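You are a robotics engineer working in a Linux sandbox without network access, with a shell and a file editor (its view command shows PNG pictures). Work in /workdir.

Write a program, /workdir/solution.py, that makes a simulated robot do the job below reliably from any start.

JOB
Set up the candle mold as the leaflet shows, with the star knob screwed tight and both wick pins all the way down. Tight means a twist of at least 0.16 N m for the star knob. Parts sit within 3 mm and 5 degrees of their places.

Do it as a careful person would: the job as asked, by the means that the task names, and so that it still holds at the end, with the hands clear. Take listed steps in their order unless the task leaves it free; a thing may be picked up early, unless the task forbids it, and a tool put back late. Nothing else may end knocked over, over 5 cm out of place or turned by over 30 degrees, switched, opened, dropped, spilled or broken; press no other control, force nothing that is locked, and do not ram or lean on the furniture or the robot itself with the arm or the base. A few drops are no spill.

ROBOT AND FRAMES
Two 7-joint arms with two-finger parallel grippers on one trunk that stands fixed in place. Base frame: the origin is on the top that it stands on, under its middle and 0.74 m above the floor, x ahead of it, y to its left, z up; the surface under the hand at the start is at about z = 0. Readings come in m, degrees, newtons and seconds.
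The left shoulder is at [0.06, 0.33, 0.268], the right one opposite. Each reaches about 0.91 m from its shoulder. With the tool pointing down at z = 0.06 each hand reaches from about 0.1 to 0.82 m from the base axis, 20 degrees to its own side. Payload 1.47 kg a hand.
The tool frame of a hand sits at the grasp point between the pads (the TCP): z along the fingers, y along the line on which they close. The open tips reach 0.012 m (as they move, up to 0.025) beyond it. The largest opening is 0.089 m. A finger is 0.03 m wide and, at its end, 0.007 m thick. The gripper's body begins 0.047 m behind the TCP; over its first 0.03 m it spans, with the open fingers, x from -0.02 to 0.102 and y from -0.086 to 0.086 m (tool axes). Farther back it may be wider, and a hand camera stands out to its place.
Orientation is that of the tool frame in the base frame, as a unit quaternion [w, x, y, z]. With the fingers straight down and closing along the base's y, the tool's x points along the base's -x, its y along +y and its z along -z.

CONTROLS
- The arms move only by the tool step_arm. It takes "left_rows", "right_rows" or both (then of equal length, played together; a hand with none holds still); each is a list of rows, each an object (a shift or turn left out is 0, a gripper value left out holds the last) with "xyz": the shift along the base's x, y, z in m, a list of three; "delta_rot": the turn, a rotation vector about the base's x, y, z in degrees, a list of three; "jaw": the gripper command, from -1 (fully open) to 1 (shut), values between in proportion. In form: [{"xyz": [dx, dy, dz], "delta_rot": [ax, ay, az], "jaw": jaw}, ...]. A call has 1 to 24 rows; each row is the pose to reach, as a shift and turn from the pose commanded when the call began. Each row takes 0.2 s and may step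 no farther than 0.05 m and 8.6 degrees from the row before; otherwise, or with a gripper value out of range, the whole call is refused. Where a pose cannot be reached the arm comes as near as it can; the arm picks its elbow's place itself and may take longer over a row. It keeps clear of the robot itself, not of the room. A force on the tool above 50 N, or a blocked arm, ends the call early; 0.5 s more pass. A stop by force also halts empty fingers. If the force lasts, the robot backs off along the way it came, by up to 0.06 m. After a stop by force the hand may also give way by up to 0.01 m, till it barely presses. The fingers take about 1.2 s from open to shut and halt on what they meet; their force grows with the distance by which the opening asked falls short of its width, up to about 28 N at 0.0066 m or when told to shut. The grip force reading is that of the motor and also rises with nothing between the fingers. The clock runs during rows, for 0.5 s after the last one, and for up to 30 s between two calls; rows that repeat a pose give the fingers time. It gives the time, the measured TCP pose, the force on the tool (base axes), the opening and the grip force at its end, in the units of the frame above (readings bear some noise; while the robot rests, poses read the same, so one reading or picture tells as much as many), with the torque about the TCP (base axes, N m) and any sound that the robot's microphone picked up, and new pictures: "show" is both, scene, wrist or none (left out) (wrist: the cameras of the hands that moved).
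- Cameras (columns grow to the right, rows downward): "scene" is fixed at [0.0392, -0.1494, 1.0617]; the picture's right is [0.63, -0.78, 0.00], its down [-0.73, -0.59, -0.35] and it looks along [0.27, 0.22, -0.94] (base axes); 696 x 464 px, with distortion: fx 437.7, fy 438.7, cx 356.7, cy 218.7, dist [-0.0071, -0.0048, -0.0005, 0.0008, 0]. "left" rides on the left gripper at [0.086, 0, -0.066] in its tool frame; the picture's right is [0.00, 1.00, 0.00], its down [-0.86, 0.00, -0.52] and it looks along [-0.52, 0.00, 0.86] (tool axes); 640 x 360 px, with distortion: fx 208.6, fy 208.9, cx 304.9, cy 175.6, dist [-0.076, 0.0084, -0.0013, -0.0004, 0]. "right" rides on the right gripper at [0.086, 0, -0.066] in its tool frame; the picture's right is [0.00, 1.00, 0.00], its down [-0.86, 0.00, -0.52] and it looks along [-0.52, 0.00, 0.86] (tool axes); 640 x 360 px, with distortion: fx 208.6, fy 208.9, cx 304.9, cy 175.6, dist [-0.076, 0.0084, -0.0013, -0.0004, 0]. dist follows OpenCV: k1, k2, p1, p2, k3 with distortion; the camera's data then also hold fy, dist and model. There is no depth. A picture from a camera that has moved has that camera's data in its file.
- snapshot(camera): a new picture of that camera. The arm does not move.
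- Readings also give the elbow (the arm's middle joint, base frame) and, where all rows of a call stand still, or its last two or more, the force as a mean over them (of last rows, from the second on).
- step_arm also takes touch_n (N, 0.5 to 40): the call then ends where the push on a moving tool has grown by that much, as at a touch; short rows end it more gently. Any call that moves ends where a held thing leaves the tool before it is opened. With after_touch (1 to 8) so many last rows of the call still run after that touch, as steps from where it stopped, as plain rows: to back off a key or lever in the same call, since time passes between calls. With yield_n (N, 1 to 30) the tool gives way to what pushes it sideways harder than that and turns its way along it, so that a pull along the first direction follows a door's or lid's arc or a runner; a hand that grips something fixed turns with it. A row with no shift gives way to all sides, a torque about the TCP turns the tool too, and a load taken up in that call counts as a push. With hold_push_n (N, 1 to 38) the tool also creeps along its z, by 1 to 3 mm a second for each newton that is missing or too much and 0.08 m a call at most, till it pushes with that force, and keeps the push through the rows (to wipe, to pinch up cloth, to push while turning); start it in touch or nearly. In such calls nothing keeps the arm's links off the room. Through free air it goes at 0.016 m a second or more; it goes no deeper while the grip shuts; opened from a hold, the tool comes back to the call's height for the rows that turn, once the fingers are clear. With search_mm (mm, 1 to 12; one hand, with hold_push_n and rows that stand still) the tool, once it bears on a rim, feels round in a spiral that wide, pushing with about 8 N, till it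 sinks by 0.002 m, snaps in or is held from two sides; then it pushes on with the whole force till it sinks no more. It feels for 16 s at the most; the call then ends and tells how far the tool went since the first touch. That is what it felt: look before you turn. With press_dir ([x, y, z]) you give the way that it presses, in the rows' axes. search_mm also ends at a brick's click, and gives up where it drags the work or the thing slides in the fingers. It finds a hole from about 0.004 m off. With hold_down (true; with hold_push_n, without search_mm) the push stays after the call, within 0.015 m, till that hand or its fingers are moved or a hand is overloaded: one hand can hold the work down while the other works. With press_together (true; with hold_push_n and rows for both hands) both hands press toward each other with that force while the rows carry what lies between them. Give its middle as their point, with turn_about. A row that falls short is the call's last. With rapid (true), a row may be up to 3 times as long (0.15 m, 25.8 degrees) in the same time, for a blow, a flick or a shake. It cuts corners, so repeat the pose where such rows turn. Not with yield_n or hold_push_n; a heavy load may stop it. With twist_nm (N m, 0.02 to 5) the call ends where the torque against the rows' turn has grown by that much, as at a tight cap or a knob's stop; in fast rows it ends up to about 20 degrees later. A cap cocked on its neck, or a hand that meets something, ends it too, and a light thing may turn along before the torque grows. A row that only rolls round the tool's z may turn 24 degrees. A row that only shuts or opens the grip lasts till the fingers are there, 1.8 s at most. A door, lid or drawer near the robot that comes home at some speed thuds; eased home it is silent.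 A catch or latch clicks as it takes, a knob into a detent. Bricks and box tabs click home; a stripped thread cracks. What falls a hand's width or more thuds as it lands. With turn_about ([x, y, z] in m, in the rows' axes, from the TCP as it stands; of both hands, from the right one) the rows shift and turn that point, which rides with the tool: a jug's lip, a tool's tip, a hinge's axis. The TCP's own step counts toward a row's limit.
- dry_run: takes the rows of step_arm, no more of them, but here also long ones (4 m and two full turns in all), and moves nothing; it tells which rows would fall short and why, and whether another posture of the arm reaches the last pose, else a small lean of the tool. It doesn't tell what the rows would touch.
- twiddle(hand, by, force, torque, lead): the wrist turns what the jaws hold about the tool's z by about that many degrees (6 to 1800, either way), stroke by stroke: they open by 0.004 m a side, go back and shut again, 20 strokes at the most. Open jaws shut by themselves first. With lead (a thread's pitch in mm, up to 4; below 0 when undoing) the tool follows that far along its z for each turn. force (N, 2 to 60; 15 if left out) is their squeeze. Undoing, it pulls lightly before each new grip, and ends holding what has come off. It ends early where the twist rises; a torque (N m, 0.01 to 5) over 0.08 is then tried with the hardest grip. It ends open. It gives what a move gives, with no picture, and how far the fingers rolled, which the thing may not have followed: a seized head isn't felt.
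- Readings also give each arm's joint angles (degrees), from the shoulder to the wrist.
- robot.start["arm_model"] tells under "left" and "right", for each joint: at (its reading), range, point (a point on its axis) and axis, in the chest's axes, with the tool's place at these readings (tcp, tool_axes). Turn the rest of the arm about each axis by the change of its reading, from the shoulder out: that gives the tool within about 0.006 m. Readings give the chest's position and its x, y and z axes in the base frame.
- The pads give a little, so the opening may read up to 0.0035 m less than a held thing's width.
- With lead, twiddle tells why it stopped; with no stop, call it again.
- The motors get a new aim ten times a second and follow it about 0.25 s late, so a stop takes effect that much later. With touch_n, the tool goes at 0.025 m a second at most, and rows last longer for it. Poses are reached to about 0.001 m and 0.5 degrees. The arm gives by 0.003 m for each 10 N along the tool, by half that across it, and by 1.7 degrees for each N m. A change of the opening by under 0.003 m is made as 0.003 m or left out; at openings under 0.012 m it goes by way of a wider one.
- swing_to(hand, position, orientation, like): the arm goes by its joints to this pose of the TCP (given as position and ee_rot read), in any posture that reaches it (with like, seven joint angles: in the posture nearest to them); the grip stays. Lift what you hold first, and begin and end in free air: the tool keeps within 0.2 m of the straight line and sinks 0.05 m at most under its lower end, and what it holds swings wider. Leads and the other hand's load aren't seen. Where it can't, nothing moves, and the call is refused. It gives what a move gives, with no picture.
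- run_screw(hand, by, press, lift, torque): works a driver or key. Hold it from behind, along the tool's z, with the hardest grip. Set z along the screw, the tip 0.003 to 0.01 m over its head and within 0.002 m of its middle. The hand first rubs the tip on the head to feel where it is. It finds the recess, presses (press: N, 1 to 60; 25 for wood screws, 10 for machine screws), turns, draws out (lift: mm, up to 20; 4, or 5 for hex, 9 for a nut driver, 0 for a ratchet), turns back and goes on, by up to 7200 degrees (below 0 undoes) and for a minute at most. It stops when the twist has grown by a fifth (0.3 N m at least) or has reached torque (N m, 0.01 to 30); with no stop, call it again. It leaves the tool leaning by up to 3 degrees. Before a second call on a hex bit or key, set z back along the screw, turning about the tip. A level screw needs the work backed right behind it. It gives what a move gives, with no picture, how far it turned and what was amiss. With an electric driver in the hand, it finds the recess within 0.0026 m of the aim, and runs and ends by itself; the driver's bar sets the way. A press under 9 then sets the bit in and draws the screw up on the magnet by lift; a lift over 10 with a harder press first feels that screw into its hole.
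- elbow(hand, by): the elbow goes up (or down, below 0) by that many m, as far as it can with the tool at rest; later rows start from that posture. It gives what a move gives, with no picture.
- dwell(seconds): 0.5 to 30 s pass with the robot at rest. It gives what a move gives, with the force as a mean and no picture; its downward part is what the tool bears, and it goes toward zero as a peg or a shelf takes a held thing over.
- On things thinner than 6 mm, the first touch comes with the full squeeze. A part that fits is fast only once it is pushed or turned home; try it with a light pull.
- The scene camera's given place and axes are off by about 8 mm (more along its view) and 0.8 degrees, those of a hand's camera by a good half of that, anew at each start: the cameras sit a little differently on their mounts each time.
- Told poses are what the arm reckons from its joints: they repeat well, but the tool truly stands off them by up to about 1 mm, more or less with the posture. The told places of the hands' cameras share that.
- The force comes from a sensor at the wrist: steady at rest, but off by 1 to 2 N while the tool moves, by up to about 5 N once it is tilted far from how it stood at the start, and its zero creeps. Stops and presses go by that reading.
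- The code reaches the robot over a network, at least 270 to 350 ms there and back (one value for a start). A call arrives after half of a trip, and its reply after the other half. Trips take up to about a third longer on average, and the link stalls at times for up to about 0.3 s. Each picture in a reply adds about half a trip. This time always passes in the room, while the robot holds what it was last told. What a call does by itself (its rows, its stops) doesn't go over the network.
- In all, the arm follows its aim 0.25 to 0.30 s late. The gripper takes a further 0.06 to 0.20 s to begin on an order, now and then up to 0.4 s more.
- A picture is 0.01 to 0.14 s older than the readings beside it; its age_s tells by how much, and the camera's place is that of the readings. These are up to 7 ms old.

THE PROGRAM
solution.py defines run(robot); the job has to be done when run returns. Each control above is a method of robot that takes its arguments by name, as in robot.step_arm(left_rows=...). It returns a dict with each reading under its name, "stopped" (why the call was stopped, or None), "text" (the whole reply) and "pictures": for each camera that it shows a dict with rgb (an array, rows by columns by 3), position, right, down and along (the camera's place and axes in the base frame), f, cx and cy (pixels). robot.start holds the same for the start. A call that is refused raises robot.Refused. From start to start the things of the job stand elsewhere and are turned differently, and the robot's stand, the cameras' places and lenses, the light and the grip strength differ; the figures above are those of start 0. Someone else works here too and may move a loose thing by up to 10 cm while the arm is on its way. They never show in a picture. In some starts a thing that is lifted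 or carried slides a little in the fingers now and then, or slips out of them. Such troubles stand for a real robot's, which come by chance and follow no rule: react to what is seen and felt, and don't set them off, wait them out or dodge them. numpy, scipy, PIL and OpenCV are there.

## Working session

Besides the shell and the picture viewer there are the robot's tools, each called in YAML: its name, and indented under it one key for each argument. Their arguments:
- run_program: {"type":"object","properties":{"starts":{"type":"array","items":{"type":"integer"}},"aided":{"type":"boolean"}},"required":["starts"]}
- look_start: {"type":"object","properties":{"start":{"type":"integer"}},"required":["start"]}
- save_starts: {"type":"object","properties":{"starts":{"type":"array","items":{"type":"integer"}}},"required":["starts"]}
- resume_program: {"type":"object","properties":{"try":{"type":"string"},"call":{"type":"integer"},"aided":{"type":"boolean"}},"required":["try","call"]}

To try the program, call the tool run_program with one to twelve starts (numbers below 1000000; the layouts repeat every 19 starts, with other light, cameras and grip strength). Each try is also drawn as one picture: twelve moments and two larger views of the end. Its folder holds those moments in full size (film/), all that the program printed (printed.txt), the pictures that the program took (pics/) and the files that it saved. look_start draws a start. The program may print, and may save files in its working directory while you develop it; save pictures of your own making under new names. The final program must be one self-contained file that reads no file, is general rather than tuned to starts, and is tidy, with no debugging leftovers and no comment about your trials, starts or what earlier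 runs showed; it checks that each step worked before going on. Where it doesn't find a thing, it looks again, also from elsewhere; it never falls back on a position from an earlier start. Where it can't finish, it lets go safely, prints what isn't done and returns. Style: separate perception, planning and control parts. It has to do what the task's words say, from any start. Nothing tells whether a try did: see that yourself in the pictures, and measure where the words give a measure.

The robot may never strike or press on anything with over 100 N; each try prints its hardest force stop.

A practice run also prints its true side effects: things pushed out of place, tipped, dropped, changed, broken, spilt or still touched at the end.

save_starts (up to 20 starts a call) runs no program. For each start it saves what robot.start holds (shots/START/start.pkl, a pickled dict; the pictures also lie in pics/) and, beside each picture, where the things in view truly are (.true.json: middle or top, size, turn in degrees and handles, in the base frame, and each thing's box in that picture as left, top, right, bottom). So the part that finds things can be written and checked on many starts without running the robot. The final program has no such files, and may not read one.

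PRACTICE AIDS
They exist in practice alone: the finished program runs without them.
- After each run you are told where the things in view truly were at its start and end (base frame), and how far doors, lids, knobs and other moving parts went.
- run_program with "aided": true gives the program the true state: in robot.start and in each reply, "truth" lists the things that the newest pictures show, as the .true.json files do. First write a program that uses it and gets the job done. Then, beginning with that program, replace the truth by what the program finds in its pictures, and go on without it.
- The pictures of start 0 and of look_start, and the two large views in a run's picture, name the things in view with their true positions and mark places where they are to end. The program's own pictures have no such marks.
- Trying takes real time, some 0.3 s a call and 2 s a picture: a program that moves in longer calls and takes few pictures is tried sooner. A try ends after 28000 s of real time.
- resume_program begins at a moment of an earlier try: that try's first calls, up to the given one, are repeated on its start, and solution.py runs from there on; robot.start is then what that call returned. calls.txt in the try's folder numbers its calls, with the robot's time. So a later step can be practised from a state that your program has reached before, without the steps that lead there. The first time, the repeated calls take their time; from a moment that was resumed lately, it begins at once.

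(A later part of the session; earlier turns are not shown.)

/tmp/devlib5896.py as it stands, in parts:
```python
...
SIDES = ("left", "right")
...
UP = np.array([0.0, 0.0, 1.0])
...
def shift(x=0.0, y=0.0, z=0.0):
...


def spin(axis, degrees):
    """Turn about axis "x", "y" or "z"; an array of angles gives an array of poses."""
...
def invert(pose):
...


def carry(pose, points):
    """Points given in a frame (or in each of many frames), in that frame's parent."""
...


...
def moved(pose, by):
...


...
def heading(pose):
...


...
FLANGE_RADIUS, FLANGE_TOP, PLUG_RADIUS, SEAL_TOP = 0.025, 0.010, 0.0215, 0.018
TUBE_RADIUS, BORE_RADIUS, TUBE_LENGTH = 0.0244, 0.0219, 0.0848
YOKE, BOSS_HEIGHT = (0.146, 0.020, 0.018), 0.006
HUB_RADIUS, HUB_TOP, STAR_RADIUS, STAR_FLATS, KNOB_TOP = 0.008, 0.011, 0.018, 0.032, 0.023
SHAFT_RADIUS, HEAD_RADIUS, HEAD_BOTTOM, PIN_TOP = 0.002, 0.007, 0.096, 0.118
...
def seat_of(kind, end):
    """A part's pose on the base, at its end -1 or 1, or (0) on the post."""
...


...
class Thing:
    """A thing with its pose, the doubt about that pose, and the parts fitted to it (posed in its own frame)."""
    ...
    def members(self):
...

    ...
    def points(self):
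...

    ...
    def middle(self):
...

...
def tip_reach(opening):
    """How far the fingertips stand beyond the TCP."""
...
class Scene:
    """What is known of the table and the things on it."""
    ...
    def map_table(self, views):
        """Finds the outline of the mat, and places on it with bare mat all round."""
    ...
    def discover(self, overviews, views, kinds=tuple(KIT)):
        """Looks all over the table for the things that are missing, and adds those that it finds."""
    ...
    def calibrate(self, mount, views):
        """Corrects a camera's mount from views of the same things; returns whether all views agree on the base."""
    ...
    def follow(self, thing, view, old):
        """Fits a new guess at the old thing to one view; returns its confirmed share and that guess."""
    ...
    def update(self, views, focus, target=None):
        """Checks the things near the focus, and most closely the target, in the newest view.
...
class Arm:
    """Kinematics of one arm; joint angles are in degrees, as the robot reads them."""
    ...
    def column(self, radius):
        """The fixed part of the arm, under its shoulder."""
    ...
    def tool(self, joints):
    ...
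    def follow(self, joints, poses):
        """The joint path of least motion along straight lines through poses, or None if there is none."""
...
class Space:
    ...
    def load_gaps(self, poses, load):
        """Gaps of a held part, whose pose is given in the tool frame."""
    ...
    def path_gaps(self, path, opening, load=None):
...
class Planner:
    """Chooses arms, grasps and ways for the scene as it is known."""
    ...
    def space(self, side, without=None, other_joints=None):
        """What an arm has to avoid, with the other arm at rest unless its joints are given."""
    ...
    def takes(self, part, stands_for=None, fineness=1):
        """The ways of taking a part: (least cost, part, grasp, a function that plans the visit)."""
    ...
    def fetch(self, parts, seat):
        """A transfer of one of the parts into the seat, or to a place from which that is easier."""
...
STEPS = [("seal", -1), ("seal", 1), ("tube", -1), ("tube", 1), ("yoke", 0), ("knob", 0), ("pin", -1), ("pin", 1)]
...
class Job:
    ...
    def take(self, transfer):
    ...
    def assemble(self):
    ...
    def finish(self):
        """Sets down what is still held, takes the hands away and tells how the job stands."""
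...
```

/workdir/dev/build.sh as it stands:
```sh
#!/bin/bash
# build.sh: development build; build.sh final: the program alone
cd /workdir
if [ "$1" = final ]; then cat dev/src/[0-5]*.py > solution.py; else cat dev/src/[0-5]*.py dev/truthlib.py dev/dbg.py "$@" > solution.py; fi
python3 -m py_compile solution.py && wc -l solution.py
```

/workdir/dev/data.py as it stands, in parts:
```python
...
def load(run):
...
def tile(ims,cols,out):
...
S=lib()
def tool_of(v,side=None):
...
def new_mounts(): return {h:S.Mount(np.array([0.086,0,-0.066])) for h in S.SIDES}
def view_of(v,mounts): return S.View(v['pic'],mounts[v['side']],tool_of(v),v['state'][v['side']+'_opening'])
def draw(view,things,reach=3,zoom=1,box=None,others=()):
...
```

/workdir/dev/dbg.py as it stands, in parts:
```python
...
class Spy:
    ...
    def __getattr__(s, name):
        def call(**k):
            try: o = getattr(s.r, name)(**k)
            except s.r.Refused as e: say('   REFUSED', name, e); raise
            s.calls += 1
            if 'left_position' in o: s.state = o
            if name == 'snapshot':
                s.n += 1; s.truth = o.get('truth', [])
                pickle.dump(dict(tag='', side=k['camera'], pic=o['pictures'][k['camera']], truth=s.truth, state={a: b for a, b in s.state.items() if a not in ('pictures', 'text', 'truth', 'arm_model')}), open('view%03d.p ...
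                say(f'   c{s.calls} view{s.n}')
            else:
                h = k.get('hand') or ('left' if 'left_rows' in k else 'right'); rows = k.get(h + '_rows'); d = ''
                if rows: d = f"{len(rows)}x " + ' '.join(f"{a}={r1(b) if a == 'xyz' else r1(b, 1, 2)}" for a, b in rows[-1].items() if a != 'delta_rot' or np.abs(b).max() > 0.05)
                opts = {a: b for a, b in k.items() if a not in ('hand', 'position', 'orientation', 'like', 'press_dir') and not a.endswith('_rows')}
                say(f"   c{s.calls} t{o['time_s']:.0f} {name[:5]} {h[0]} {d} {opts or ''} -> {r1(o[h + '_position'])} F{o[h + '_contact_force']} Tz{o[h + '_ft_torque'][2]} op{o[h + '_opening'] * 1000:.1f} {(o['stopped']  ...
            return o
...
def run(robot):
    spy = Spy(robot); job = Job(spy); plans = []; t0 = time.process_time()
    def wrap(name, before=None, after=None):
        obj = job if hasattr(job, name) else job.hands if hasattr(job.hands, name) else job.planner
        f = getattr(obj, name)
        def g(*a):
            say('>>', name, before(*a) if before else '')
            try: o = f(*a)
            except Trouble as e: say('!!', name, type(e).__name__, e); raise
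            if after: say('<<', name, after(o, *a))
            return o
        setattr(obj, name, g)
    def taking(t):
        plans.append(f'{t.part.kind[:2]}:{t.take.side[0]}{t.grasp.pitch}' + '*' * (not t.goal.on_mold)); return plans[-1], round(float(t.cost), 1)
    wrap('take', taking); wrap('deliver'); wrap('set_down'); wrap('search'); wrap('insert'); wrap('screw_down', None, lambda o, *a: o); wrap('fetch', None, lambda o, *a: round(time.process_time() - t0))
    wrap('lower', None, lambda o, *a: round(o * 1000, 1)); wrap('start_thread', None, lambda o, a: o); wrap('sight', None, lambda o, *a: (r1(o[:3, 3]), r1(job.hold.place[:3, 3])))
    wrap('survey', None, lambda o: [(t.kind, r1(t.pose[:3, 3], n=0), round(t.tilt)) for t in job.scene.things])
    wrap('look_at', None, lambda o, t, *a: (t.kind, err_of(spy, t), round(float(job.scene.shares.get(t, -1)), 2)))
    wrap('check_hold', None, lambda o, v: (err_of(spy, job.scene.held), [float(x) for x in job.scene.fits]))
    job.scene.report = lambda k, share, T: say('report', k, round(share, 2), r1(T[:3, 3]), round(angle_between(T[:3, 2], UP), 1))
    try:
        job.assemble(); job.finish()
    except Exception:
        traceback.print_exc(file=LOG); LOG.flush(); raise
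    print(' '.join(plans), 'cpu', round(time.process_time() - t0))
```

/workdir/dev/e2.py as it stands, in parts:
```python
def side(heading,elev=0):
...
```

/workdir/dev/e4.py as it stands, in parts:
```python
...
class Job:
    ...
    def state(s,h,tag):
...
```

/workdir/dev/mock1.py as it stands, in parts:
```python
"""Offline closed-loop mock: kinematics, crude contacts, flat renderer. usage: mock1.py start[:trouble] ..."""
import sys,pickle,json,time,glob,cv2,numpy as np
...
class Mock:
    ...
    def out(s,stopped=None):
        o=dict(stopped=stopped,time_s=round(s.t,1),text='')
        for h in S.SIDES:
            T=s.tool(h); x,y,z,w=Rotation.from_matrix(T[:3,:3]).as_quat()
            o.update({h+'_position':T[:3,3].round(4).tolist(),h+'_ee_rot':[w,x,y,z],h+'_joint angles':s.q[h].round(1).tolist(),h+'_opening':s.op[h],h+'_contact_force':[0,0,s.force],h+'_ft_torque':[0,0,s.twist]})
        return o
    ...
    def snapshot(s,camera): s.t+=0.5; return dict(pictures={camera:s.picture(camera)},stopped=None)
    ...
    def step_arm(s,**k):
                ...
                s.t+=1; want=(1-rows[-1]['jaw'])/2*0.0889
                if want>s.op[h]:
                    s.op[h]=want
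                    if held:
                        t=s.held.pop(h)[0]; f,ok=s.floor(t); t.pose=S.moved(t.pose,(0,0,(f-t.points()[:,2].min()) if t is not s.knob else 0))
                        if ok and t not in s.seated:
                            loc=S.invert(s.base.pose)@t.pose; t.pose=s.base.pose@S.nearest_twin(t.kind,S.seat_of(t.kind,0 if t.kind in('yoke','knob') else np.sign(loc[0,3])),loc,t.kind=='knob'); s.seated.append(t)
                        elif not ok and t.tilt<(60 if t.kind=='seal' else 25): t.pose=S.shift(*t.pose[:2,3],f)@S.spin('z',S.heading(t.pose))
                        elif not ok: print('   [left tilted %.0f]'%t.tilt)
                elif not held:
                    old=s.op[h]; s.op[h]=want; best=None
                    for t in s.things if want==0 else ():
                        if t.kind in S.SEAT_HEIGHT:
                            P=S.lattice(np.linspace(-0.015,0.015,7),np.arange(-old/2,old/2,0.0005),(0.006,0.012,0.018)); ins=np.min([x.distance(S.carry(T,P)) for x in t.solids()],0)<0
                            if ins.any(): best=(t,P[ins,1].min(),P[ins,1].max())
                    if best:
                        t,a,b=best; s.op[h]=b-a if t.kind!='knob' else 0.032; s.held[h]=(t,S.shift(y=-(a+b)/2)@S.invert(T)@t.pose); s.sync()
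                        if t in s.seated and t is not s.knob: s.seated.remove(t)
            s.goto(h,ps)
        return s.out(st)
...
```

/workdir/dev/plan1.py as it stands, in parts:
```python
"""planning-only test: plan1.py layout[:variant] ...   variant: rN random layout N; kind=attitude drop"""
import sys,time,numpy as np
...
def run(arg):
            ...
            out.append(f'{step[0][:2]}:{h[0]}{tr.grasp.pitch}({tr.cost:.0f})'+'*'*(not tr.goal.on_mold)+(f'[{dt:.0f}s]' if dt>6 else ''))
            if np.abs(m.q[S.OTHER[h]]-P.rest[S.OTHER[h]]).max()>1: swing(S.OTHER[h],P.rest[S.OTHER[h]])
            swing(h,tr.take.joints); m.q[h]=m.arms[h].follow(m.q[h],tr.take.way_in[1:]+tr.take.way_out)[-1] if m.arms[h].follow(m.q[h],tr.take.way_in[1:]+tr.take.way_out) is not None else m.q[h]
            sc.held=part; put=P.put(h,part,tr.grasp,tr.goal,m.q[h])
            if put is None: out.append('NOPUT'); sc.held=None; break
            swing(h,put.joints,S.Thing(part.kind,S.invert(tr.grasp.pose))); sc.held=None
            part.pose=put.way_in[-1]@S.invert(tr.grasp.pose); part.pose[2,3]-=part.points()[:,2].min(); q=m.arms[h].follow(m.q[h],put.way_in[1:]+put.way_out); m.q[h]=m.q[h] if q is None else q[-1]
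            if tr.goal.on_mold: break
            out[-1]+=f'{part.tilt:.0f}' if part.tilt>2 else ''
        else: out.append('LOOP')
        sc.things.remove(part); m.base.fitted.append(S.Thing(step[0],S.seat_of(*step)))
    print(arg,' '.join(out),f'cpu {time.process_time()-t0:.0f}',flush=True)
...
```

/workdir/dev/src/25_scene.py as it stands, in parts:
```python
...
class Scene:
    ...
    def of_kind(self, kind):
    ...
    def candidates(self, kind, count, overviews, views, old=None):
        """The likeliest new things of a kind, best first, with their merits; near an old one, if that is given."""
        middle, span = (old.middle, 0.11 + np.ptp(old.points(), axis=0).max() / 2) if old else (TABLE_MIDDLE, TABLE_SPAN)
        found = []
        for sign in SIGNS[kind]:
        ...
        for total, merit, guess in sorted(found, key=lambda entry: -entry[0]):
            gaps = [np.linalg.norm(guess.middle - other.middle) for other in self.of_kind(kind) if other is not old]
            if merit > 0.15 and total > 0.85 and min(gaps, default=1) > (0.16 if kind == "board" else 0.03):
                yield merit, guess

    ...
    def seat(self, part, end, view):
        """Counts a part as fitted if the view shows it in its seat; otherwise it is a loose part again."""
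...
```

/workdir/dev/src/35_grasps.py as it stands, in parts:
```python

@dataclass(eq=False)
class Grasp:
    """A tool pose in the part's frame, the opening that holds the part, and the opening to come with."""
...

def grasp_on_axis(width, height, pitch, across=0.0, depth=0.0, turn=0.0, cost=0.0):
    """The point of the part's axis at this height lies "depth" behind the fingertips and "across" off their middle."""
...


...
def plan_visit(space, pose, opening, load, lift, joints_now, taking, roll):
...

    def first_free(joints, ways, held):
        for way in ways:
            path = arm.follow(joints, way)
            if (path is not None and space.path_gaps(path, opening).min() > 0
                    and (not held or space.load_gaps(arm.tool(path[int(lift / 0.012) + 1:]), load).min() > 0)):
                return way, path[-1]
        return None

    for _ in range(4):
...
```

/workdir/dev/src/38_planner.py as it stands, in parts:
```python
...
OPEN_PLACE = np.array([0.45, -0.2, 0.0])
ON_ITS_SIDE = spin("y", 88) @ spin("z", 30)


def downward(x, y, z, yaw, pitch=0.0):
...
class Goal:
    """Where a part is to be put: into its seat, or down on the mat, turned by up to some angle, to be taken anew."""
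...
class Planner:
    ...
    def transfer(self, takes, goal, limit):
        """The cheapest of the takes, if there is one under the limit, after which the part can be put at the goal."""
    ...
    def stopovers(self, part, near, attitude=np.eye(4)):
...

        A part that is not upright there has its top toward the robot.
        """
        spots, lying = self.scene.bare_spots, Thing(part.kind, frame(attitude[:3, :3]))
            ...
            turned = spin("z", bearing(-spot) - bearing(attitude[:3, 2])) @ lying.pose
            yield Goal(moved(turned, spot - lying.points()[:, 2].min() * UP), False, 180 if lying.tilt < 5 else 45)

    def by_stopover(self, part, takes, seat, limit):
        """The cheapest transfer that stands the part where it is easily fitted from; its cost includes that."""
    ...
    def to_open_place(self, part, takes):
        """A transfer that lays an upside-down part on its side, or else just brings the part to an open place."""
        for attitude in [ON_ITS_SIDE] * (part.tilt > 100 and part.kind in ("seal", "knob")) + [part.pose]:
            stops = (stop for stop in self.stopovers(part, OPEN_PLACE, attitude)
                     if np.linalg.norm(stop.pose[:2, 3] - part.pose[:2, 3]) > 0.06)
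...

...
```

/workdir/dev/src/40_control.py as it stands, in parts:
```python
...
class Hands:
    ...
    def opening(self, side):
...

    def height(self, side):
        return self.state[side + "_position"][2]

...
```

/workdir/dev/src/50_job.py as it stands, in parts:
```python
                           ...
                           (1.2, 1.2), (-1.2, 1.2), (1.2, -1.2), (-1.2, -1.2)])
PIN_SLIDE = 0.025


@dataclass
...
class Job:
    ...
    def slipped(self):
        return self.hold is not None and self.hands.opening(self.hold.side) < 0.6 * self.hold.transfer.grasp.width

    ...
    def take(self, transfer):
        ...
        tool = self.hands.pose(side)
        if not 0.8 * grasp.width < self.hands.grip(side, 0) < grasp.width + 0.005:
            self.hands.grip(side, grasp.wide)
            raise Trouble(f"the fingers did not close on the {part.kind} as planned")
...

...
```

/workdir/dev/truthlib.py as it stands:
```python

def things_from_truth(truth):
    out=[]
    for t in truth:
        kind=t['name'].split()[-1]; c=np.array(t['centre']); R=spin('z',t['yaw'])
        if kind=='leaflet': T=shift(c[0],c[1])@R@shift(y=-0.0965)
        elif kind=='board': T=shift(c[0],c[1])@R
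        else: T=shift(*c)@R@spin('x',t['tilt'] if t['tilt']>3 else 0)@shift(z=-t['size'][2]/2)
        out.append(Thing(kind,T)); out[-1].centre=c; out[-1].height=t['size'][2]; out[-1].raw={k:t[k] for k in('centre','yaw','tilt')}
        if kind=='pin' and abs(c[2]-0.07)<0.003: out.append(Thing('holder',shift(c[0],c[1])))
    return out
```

View /tmp/a.png

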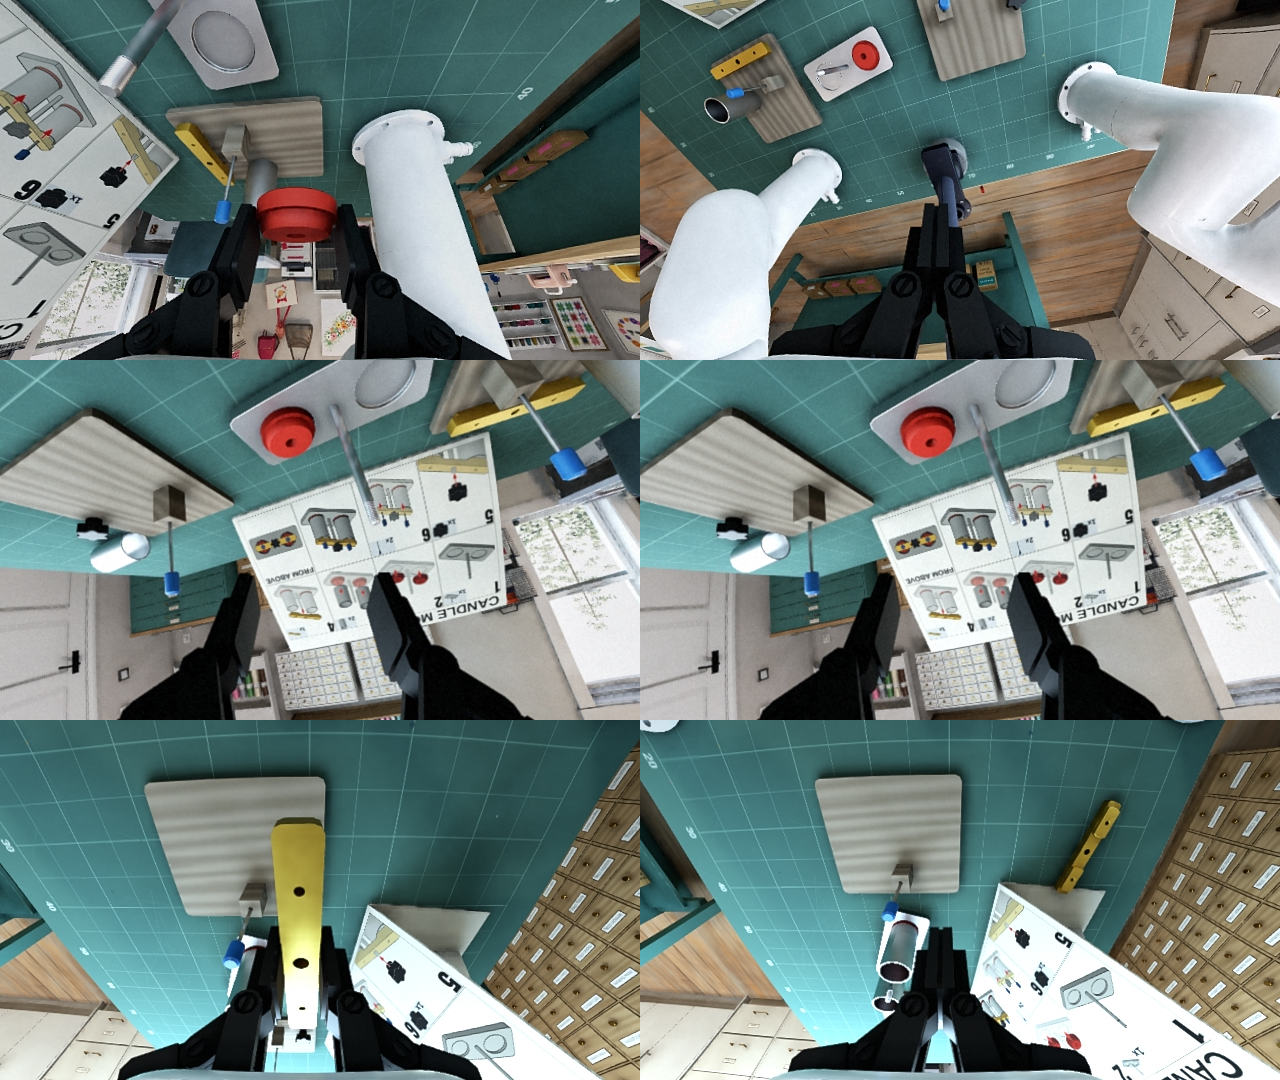

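```bash
cd /workdir/dev; cat > s2.py <<'E'
from data import *
import re
for run in sorted(r.split('/')[-1] for r in glob.glob('/workdir/runs/01[12]*')):
    V=load(run); out=[]; last=None
    for v in V:
        h=v['side']; T=tool_of(v); f=v['state'][h+'_grasp_force']
        held=[t for t in v['truth'] if np.linalg.norm(np.array(t['centre'])-T[:3,3])<0.08 and t['name'].split()[-1] in S.SEAT_HEIGHT and f>5]
        if not held: last=None; continue
        t=min(held,key=lambda t:np.linalg.norm(np.array(t['centre'])-T[:3,3])); p=S.carry(S.invert(T),t['centre'])*1000
        if last is not None and np.linalg.norm(p-last)>2.5: out.append((t['name'].split()[-1],(p-last).round(0).tolist()))
        last=p
    print(run,out,sorted({(round(v['state'][v['side']+'_opening']*1000),round(v['state'][v['side']+'_grasp_force'])) for v in V if v['state'][v['side']+'_grasp_force']>1 or v['state'][v['side']+'_opening']<0.01})[:12])
E
python3 s2.py
```

```text
011_start1 [] [(14, 28), (14, 29), (20, 28), (32, 28), (45, 26), (46, 26), (49, 27), (49, 28)]
011_start11 [('knob', [-1.0, 0.0, 3.0])] [(14, 27), (14, 28), (20, 28), (32, 28), (45, 25), (45, 26), (46, 24), (46, 25), (48, 26), (48, 27), (49, 26), (49, 27)]
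011_start14 [('tube', [-1.0, -1.0, 4.0])] [(0, 22), (14, 27), (14, 28), (15, 2), (20, 28), (32, 28), (46, 26), (48, 27), (48, 28)]
011_start2 [] [(45, 23), (45, 24)]
011_start3 [] [(47, 19)]
011_start7 [] [(45, 26), (45, 27)]
012_start19 [] [(14, 28), (20, 28), (32, 28), (45, 24), (45, 26), (46, 26), (48, 28), (49, 27), (49, 28)]
012_start21 [] [(14, 28), (20, 27), (20, 28), (32, 27), (32, 28), (45, 25), (45, 26), (48, 26), (48, 27), (48, 28), (49, 28)]
012_start22 [] [(14, 27), (14, 28), (20, 27), (32, 26), (32, 27), (45, 23), (45, 24), (49, 26), (49, 27)]
012_start23 [] [(0, 20), (20, 28), (45, 24), (45, 25), (45, 26), (49, 27), (49, 28)]
012_start24 [] [(14, 28), (20, 28), (32, 27), (32, 28), (46, 25), (46, 26), (48, 27), (48, 28), (49, 27)]
012_start26 [] [(14, 28), (20, 28), (32, 27), (32, 28), (45, 25), (45, 26), (49, 27), (49, 28)]
012_start27 [] [(14, 28), (14, 29), (20, 28), (20, 29), (32, 28), (45, 25), (46, 26), (48, 27), (48, 28), (49, 27)]
012_start29 [] [(14, 27), (14, 28), (20, 27), (20, 28), (32, 27), (32, 28), (45, 24), (48, 27), (48, 28)]
012_start32 [] [(14, 28), (20, 28), (36, 28), (45, 26), (46, 26), (48, 27), (49, 28)]
012_start34 [] [(4, 1), (45, 26)]
012_start35 [] [(14, 27), (20, 26), (20, 27), (32, 27), (45, 25), (46, 24), (48, 26), (48, 27), (49, 26), (49, 27)]
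012_start37 [('yoke', [-0.0, -1.0, 3.0])] [(14, 28), (20, 28), (32, 28), (36, 28), (46, 23), (46, 24), (49, 27), (49, 28)]
```

```bash
cd /workdir/dev; python3 - <<'E'
def sub(p,*pairs):
    s=open(p).read()
    for a,b in pairs:
        assert s.count(a)==1,(p,a,s.count(a)); s=s.replace(a,b)
    open(p,'w').write(s)
p='src/35_grasps.py'; s=open(p).read()
old=s[s.index('def grasp_on_axis'):s.index('@dataclass\nclass Visit')]
new='''def pinch(width, spot, pitch, across=0.0, depth=0.0, cost=0.0):
    """A grasp that closes along the y of a frame in the part, coming down its z but for the pitch.

    The frame's origin lies "depth" behind the fingertips and "across" off their middle.
    """
    pose = spot @ spin("x", 180) @ spin("y", pitch) @ shift(-across, 0, depth - tip_reach(width))
    return Grasp(pose, width, pitch, cost + 0.3 * (pitch < 0))


def usual_grasps(kind):
    """Grasps from about the part's upper side that leave its foot free for the seat."""
    for pitch in range(-60, 61, 10):
        sine, cost = np.sin(np.radians(abs(pitch))), (abs(pitch) / 25) ** 1.5
        corner = -np.sign(pitch) * min(0.008, 0.0004 * abs(pitch))
        dip = (0.015 - abs(corner)) * sine
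        if kind == "seal" and abs(pitch) <= 40:
            yield pinch(2 * FLANGE_RADIUS, shift(z=0.003 + dip), pitch, corner, cost=cost)
        elif kind == "tube":
            for grip, more in ((0.030, 0.0), (0.018, 1.0)):
                yield pinch(2 * TUBE_RADIUS, shift(z=TUBE_LENGTH - grip), pitch, corner, cost=cost + more)
        elif kind == "yoke" and abs(pitch) <= 30:
            yield pinch(YOKE[1], shift(z=0.004 + 0.015 * sine), pitch, cost=cost)
        elif kind == "knob":
            spot = shift(z=max(HUB_TOP, 0.003 + 0.015 * sine))
            yield pinch(STAR_FLATS, spot, pitch, cost=cost)
            yield pinch(2 * STAR_RADIUS, spot @ spin("z", 30), pitch, cost=cost + 1)
        elif kind == "pin":
            yield pinch(2 * HEAD_RADIUS, shift(z=HEAD_BOTTOM + 0.003 + dip), pitch, corner, cost=cost)


# Where else a part can be pinched: (width, frame in the part, least depth between the pads).
PINCHES = {
    "seal": [(2 * FLANGE_RADIUS, shift(z=0.006), 0.001), (2 * PLUG_RADIUS, shift(z=0.013), 0.002)],
    "tube": [(2 * TUBE_RADIUS, shift(z=TUBE_LENGTH - grip), 0.004) for grip in (0.024, 0.012)],
    "yoke": [(YOKE[1], shift(x, 0, 0.009), 0.002) for x in (0.0, -0.055, 0.055)]
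    + [(YOKE[2], shift(0.05, 0, 0.009) @ spin("x", turn), 0.002) for turn in (-90, 90)],
    "knob": [(STAR_FLATS, shift(z=0.017), 0.003)]
    + [(2 * STAR_RADIUS, shift(z=height) @ spin("z", 30), 0.002) for height in (0.017, 0.0135)],
    "pin": [(2 * HEAD_RADIUS, shift(z=0.107), 0.002)],
}


def other_grasps(kind, step):
    """Grasps from any side, for parts that lie awkwardly."""
    for (width, spot, depth), pitch, across in itertools.product(PINCHES[kind], range(-180, 180, step),
                                                                 (0.0, -0.009, 0.009)):
        depth += 0.003 * abs(np.sin(np.radians(pitch))) * (kind != "pin")
        yield pinch(width, spot, pitch, across, depth, 2 + abs(pitch) / 60 + 50 * abs(across) + 100 * abs(spot[0, 3]))


'''
open(p,'w').write(s.replace(old,new))
sub('src/38_planner.py',
('''ON_ITS_SIDE = spin("y", 88) @ spin("z", 30)
''','''ON_ITS_SIDE = spin("y", 88) @ spin("z", 30)
ON_ITS_END = list(spin("y", (50, 60, 72)))
'''),
('''        A part that is not upright there has its top toward the robot.
''','''        A round part that is not upright there has its top toward the robot.
'''),
('''            yield Goal(moved(turned, spot - lying.points()[:, 2].min() * UP), False, 180 if lying.tilt < 5 else 45)
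''','''            yield Goal(moved(turned, spot - lying.points()[:, 2].min() * UP), False,
                       180 if lying.tilt < 5 or part.kind == "yoke" else 45)
'''),
('''        """A transfer that lays an upside-down part on its side, or else just brings the part to an open place."""
        for attitude in [ON_ITS_SIDE] * (part.tilt > 100 and part.kind in ("seal", "knob")) + [part.pose]:
''','''        """A transfer that turns an overturned part a good way back, or else just brings it to an open place.

        A seal or knob is laid on its side. The yoke is leant on one end, so that it tips onto its bosses.
        """
        turned = ([ON_ITS_SIDE] * (part.kind in ("seal", "knob") and part.tilt > 100)
                  + ON_ITS_END * (part.kind == "yoke" and part.tilt > 60))
        for attitude in turned + [part.pose]:
'''))
sub('src/40_control.py',
('''    def height(self, side):''','''    def holds(self, side, width):
        """Whether the fingers squeeze something of about this width."""
        return self.state[side + "_grasp_force"] > 3 and 0.75 * width < self.opening(side) < width + 0.005

    def height(self, side):'''))
sub('src/50_job.py',
('''PIN_SLIDE = 0.025
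''','''PIN_SLIDE = 0.025
RUBBER_SQUEEZE = 0.0025
'''),
('''self.hands.opening(self.hold.side) < 0.6 * self.hold.transfer.grasp.width''','''not self.hands.holds(self.hold.side, self.hold.transfer.grasp.width)'''),
('''        if not 0.8 * grasp.width < self.hands.grip(side, 0) < grasp.width + 0.005:
''','''        self.hands.grip(side, grasp.width - RUBBER_SQUEEZE if part.kind == "seal" else 0)
        if not self.hands.holds(side, grasp.width):
'''))
sub('src/25_scene.py',
('''            gaps = [np.linalg.norm(guess.middle - other.middle) for other in self.of_kind(kind) if other is not old]
''','''            gaps = [np.linalg.norm(guess.middle - Thing(kind, pose).middle)
                    for thing in self.things if thing is not old for member, pose in thing.members() if member == kind]
'''))
sub('mock1.py',
("h+'_opening':s.op[h],","h+'_opening':s.op[h],h+'_grasp_force':20*(h in s.held),"),
("for t in s.things if want==0 else ():","for t in s.things if want<old-0.004 and (want==0 or abs(want-0.0475)<1e-4 or abs(want-0.0405)<1e-4) else ():"),
("                        elif not ok: print(","                        elif t.kind=='yoke' and t.tilt<80: t.pose=S.shift(*t.pose[:2,3],f)@S.spin('z',S.heading(t.pose))@S.shift(x=0.03*np.sign(t.pose[2,0])); print('   [toppled]')\n                        elif not ok: print("))
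sub('plan1.py',
("            out[-1]+=f'{part.tilt:.0f}' if part.tilt>2 else ''","            out[-1]+=f'{part.tilt:.0f}' if part.tilt>2 else ''\n            if part.kind=='yoke' and part.tilt<80: part.pose=S.shift(*part.pose[:2,3])@S.spin('z',S.heading(part.pose))"))
E
export OMP_NUM_THREADS=1; (timeout 560 python3 plan1.py 4:yoke=180/1 4:yoke=90/1 7:yoke=180/2 7:yoke=270/1 1:yoke=180/3 2:yoke=90/3 > /tmp/pa.txt 2>&1 &) ; timeout 560 python3 plan1.py 1:yoke=90/1 2:yoke=180/1 9:yoke=270/2 14:yoke=180/1 15:yoke=90/2 5:yoke=180/2 > /tmp/pb.txt 2>&1; sleep 20; cat /tmp/pa.txt /tmp/pb.txt | sed -E 's/ kn:.* cpu/ cpu/'
```

```text
4:yoke=180/1 yo:l-120(17)*[7s]<1 0 11 j185>50 yo:r0(2)<1 0 18 j25> cpu 8
4:yoke=90/1 yo:r150(21)*<2 2 29 j120>50 yo:r0(2)<1 0 18 j19> cpu 6
7:yoke=180/2 yo:r-135(12)*[8s]<2 21 63 j150>72 yo:r0(3)<2 2 40 j76> cpu 10
7:yoke=270/1 yo:r-180(13)*<3 6 55 j75>90 yo:r-30(15)*[10s]<1 0 10 j169>50 yo:r0(3)<1 0 47 j76> cpu 16
1:yoke=180/3 yo:l-180(14)*<2 24 73 j57>180 yo:r-135(12)*[9s]<3 6 25 j132>72 yo:l0(3)<2 22 85 j124> cpu 16
2:yoke=90/3 yo:l-30(14)*[13s]<1 0 40 j99>50 yo:r0(2)<1 0 17 j61> cpu 14
loaded 14 mean rise/len [0.061 0.38 ] high 3
1:yoke=90/1 yo:l0(9)*<2 25 80 j111>90 yo:r-30(13)*[11s]<2 15 46 j158>50 yo:l0(3)<2 6 48 j62> cpu 20
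2:yoke=180/1 yo:l-120(12)*[7s]<2 4 36 j102>60 yo:r0(2)<1 0 17 j22> cpu 9
9:yoke=270/2 yo:r-30(14)*[6s]<2 0 40 j187>50 yo:r0(3)<1 0 17 j68> cpu 7
    yoke [0.317 0.147 0.009] 180 -164
14:yoke=180/1 FAIL:yoke[11s] cpu 11
    yoke [0.339 0.296 0.01 ] 90 162
15:yoke=90/2 FAIL:yoke[9s] cpu 9
5:yoke=180/2 yo:r-135(12)*[8s]<2 21 67 j116>72 yo:l0(3)<2 2 36 j80> cpu 10
loaded 9 mean rise/len [0.082 0.43 ] high 3
```

```bash
cd /workdir/dev; python3 - <<'E'
p='src/35_grasps.py'; s=open(p).read()
s=s.replace('''[(YOKE[1], shift(x, 0, 0.009), 0.002) for x in (0.0, -0.055, 0.055)]''','''[(YOKE[1], shift(x, 0, z), 0.002) for x, z in ((0.0, 0.012), (-0.055, 0.009), (0.055, 0.009))]''')
open(p,'w').write(s)
p='dbg.py'; s=open(p).read()
s=s.replace('''    try:
        job.assemble(); job.finish()''','''    if 'prepare' in globals(): prepare(job, spy)
    try:
        job.assemble(); job.finish()''').replace('''op{o[h + '_opening'] * 1000:.1f} ''','''op{o[h + '_opening'] * 1000:.1f}/{o[h + '_grasp_force']:.0f} ''')
open(p,'w').write(s)
open('x_resume.py','w').write('''
def prepare(job, spy):
    job.scene.last_fitted = [Thing(k, seat_of(k, e)) for k, e in STEPS[:4]]
    del STEPS[5:]
''')
E
./build.sh dev/x_resume.py
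```

```text
2133 solution.py
```

resume_program:
  try: "012_start23"
  call: 124
  aided: true

```text
start 23: the program crashed; ended at 238 s after 0 calls; force stops 0; side effects: none; picture: runs/013_start23/film.png
truly, at the start (base frame, m): mold base middle [0.48, -0.054, 0.062], turned -18.0 degrees; mold seal middle [0.317, -0.095, 0.018], turned 0.0 degrees; mold tube middle [0.23, -0.035, 0.052], turned 0.0 degrees; wick pin middle [0.319, -0.027, 0.07], turned 0.0 degrees; mold seal middle [0.712, -0.091, 0.018], turned 142.0 degrees; mold tube middle [0.846, 0.093, 0.025], turned -48.0 degrees; wick pin middle [0.681, -0.029, 0.07], turned 0.0 degrees; mold yoke middle [0.275, 0.032, 0.018], turned 0.0 degrees; star knob middle [0.691, 0.026, 0.021], turned -131.0 degrees; candle mold leaflet middle [0.562, 0.195, 0.133], turned -5.0 degrees; yoke board middle [0.275, -0.04, 0.025], turned 0.0 degrees; star knob board middle [0.725, -0.04, 0.025], turned 0.0 degrees
truly, at the end (base frame, m): mold base middle [0.48, -0.054, 0.062], turned -18.0 degrees; mold seal middle [0.438, -0.041, 0.019], turned 36.0 degrees; mold tube middle [0.523, -0.068, 0.063], turned 33.0 degrees; wick pin middle [0.319, -0.027, 0.07], turned 0.0 degrees; mold seal middle [0.523, -0.068, 0.019], turned 150.0 degrees; mold tube middle [0.438, -0.041, 0.063], turned -22.0 degrees; wick pin middle [0.681, -0.029, 0.07], turned 0.0 degrees; mold yoke middle [0.288, 0.243, 0.011], turned -17.0 degrees; star knob middle [0.691, 0.026, 0.021], turned -131.0 degrees; yoke board middle [0.275, -0.04, 0.025], turned 0.0 degrees; candle mold leaflet middle [0.562, 0.195, 0.133], turned -5.0 degrees
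Traceback (most recent call last):
  File "solution.py", line 2105, in run
    spy = Spy(robot); job = Job(spy); plans = []; t0 = time.process_time()
                            ~~~^^^^^
  File "solution.py", line 1760, in __init__
    self.mounts = {side: Mount(carry(invert(self.hands.pose(side)), robot.start["pictures"][side]["position"]))
                                                                    ~~~~~~~~~~~~~~~~~~~~~~~^^^^^^
KeyError: 'left'
```

```bash
cd /workdir/dev; python3 - <<'E'
p='dbg.py'; s=open(p).read()
s=s.replace('''    spy = Spy(robot); job''','''    if not robot.start.get('pictures'): robot.start['pictures'] = {h: robot.snapshot(camera=h)['pictures'][h] for h in SIDES}
    spy = Spy(robot); job''')
open(p,'w').write(s)
E
./build.sh dev/x_resume.py
```

```text
2134 solution.py
```

resume_program:
  try: "012_start23"
  call: 124
  aided: true

```text
start 23: the program ran to its end; ended at 363 s after 34 calls; force stops 0; side effects: none; picture: runs/014_start23/film.png
truly, at the start (base frame, m): mold base middle [0.48, -0.054, 0.062], turned -18.0 degrees; mold seal middle [0.317, -0.095, 0.018], turned 0.0 degrees; mold tube middle [0.23, -0.035, 0.052], turned 0.0 degrees; wick pin middle [0.319, -0.027, 0.07], turned 0.0 degrees; mold seal middle [0.712, -0.091, 0.018], turned 142.0 degrees; mold tube middle [0.846, 0.093, 0.025], turned -48.0 degrees; wick pin middle [0.681, -0.029, 0.07], turned 0.0 degrees; mold yoke middle [0.275, 0.032, 0.018], turned 0.0 degrees; star knob middle [0.691, 0.026, 0.021], turned -131.0 degrees; candle mold leaflet middle [0.562, 0.195, 0.133], turned -5.0 degrees; yoke board middle [0.275, -0.04, 0.025], turned 0.0 degrees; star knob board middle [0.725, -0.04, 0.025], turned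 0.0 degrees
truly, at the end (base frame, m): mold base middle [0.48, -0.054, 0.062], turned -18.0 degrees; mold seal middle [0.438, -0.041, 0.019], turned 36.0 degrees; mold tube middle [0.523, -0.068, 0.063], turned 33.0 degrees; wick pin middle [0.319, -0.027, 0.07], turned 0.0 degrees; mold seal middle [0.523, -0.068, 0.019], turned 150.0 degrees; mold tube middle [0.438, -0.041, 0.063], turned -22.0 degrees; wick pin middle [0.681, -0.029, 0.07], turned 0.0 degrees; mold yoke middle [0.288, 0.243, 0.011], turned -17.0 degrees; star knob middle [0.691, 0.026, 0.021], turned -131.0 degrees
At the yoke: no way was found to take the yoke.
At the yoke: no way was found to take the yoke.
At the yoke: no way was found to take the yoke.
Not done: a yoke is not fitted, the knob is not tight.
 cpu 65
```

```bash
cd /workdir/dev; grep "<< survey" ../runs/014_start23/log.txt; cat > s3.py <<'E'
from replay import *
import replay as R
run='014_start23'
V=load(run); start=pickle.load(open('/workdir/shots/23/start.pkl','rb'))
arms={h:S.Arm(h,start) for h in S.SIDES}; sc=S.Scene([a.column(0.065) for a in arms.values()]); M=new_mounts()
sc.last_fitted=[S.Thing(k,S.seat_of(k,e)) for k,e in S.STEPS[:4]]
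for h in S.SIDES: M[h].place=next(S.carry(S.invert(tool_of(v)),v['pic']['position']) for v in V if v['side']==h)
W=[view_of(v,M) for v in V]; ov=W[:4]; sc.map_table(ov); sc.discover(ov,ov,("leaflet","base","board","seal","yoke")); n=10
for h in S.SIDES: sc.calibrate(M[h],[w for w in W[:n] if w.mount is M[h]])
sc.things,sc.calibrated=[],True; sc.discover(ov,W[:n])
y=sc.of_kind('yoke')[0]; print(y.middle,y.tilt,S.heading(y.pose),[(g.info,round(g.tilt)) for g in sc.debug['yoke']]); print(sc.of_kind('leaflet')[0].pose)
pickle.dump(([(t.kind,t.pose,[(f.kind,f.pose) for f in t.fitted]) for t in sc.things],sc.bare_spots),open('/tmp/sc23.pkl','wb'))
tile([draw(w,[y]+sc.of_kind('leaflet'),others=sc.things) for w in W[:4]],2,'/tmp/a.png')
E
OMP_NUM_THREADS=1 python3 s3.py
```

```text
<< survey [('leaflet', [552.0, 101.0, 0.0], 0), ('base', [479.0, -55.0, -0.0], 0), ('board', [725.0, -40.0, -0.0], 0), ('board', [274.0, -41.0, 0.0], 0), ('yoke', [286.0, 239.0, -0.0], 0), ('pin', [681.0, -28.0, 11.0], 1), ('holder', [681.0, -28.0, 0.0], 0), ('pin', [318.0, -27.0, 11.0], 0), ('holder', [318.0, -27.0, 0.0], 0), ('knob', [691.0, 26.0, 9.0], 0)]
[0.2865 0.2426 0.0104] 178.224887681211 164.97268380547095 [((np.float64(0.6), 0.89), 178), ((np.float64(0.44), 0.6), 178), ((np.float64(0.54), 0.47), 0)]
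[[ 0.9955  0.0945 -0.0012  0.5518]
 [-0.0945  0.9955  0.0002  0.1007]
 [ 0.0012 -0.0001  1.      0.0004]
 [ 0.      0.      0.      1.    ]]
```

View /tmp/a.png

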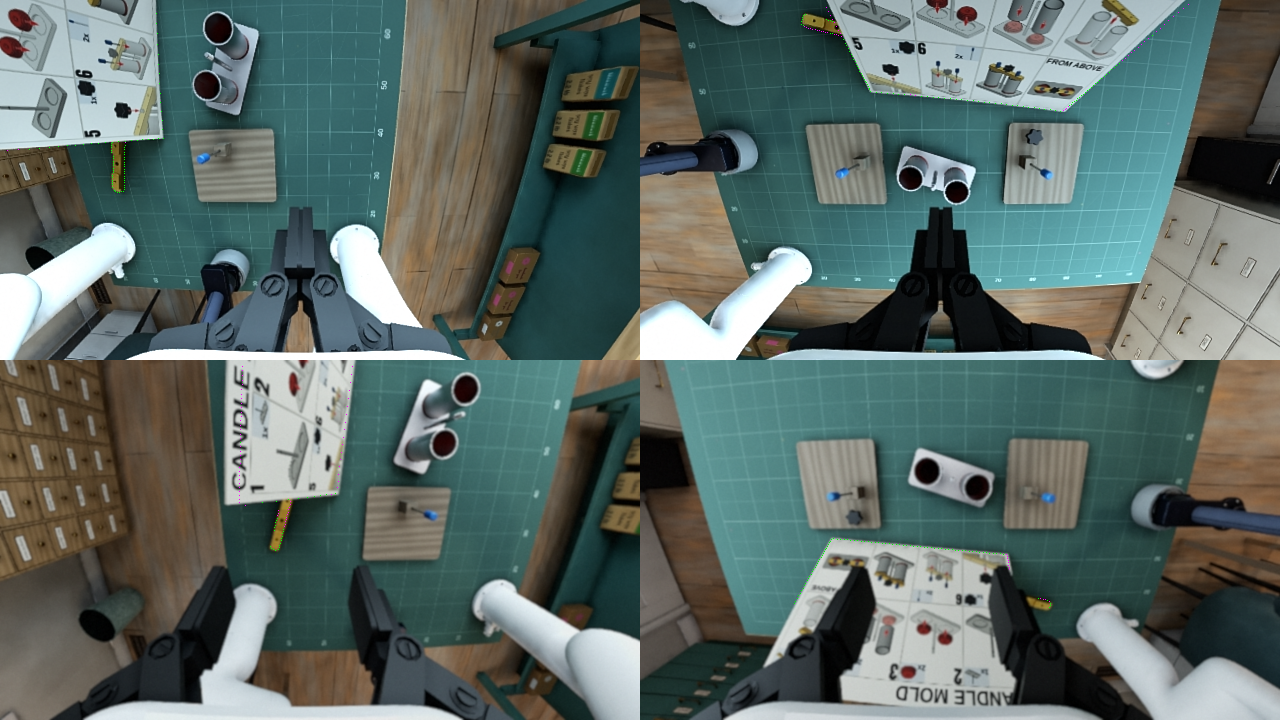

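```bash
cd /workdir/dev; cat > ed.py <<'E'
def sub(p,*pairs):
    p='/workdir/dev/'+p; s=open(p).read()
    for a,b in pairs:
        assert s.count(a)==1,(p,a,s.count(a)); s=s.replace(a,b)
    open(p,'w').write(s)
E
python3 - <<'E'
from ed import sub
sub('src/35_grasps.py',
('''    def first_free(joints, ways, held):
        for way in ways:
            path = arm.follow(joints, way)
            if (path is not None and space.path_gaps(path, opening).min() > 0
                    and (not held or space.load_gaps(arm.tool(path[int(lift / 0.012) + 1:]), load).min() > 0)):
                return way, path[-1]
        return None
''','''    def load_passes(path):
        """A part that is taken from right beside something only has to get steadily away from that."""
        tools = arm.tool(path[int(lift / 0.012) + 1:])
        gaps, way = space.load_gaps(tools, load), cdist(tools[:, :3, 3], tools[:1, :3, 3])
        return (gaps > taking * np.minimum(gaps[0] - 0.001 + 0.15 * way, 0)).all()

    def first_free(joints, ways, held):
        for way in ways:
            path = arm.follow(joints, way)
            if path is not None and space.path_gaps(path, opening).min() > 0 and (not held or load_passes(path)):
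                return way, path[-1]
        return None
'''))
E
cat > s4.py <<'E'
from data import *
import time
things,spots=pickle.load(open('/tmp/sc23.pkl','rb')); start=pickle.load(open('/workdir/shots/23/start.pkl','rb'))
arms={h:S.Arm(h,start) for h in S.SIDES}; sc=S.Scene([a.column(0.065) for a in arms.values()]); sc.bare_spots=spots
sc.things=[S.Thing(k,p,fitted=[S.Thing(*f) for f in F]) for k,p,F in things]; q={}
P=S.Planner(arms,sc,q.get); q.update(P.rest); y=sc.of_kind('yoke')[0]; t0=time.time()
T=[(t[0],t[2].pitch,t[2].pose[:3,3].round(3),v.side,round(v.cost,1)) for t in P.takes(y) if (v:=t[3]())]; print(len(T)); [print(t) for t in T[:10]]
tr=P.fetch([y],S.Goal(sc.of_kind('base')[0].pose@S.seat_of('yoke',0),True)); print(tr.cost,tr.take.side,tr.grasp.pitch,tr.goal.pose,time.time()-t0)
E
OMP_NUM_THREADS=1 python3 s4.py
```

```text
2
(np.float64(5.3), -180, array([ 0.   , -0.   , -0.011]), 'right', np.float64(2.0))
(np.float64(5.75), -180, array([-0.009, -0.   , -0.011]), 'right', np.float64(1.2))
7.59298229914008 right -180 [[ 0.4491  0.8931 -0.0279  0.46  ]
 [ 0.8935 -0.4489  0.0134 -0.22  ]
 [-0.0006 -0.031  -0.9995  0.0183]
 [ 0.      0.      0.      1.    ]] 7.475108861923218
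```

```bash
cd /workdir/dev; ./build.sh dev/x_resume.py
```

```text
2139 solution.py
```

resume_program:
  try: "012_start23"
  call: 124
  aided: true

```text
start 23: the program ran to its end; ended at 401 s after 75 calls; force stops 0; side effects: none; picture: runs/015_start23/film.png
truly, at the start (base frame, m): mold base middle [0.48, -0.054, 0.062], turned -18.0 degrees; mold seal middle [0.317, -0.095, 0.018], turned 0.0 degrees; mold tube middle [0.23, -0.035, 0.052], turned 0.0 degrees; wick pin middle [0.319, -0.027, 0.07], turned 0.0 degrees; mold seal middle [0.712, -0.091, 0.018], turned 142.0 degrees; mold tube middle [0.846, 0.093, 0.025], turned -48.0 degrees; wick pin middle [0.681, -0.029, 0.07], turned 0.0 degrees; mold yoke middle [0.275, 0.032, 0.018], turned 0.0 degrees; star knob middle [0.691, 0.026, 0.021], turned -131.0 degrees; candle mold leaflet middle [0.562, 0.195, 0.133], turned -5.0 degrees; yoke board middle [0.275, -0.04, 0.025], turned 0.0 degrees; star knob board middle [0.725, -0.04, 0.025], turned 0.0 degrees
truly, at the end (base frame, m): mold base middle [0.48, -0.054, 0.062], turned -18.0 degrees; mold seal middle [0.438, -0.041, 0.019], turned 36.0 degrees; mold tube middle [0.523, -0.068, 0.063], turned 33.0 degrees; wick pin middle [0.319, -0.027, 0.07], turned 0.0 degrees; mold seal middle [0.523, -0.068, 0.019], turned 150.0 degrees; mold tube middle [0.438, -0.041, 0.063], turned -22.0 degrees; wick pin middle [0.681, -0.029, 0.07], turned 0.0 degrees; mold yoke middle [0.481, -0.054, 0.114], turned 162.0 degrees; star knob middle [0.691, 0.026, 0.021], turned -131.0 degrees
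At the yoke: things at the yoke are not as they were.
At the yoke: things at the yoke are not as they were.
Not done: the knob is not tight.
yo:r-10 yo:r-180* yo:r-120* yo:r0 cpu 39
```

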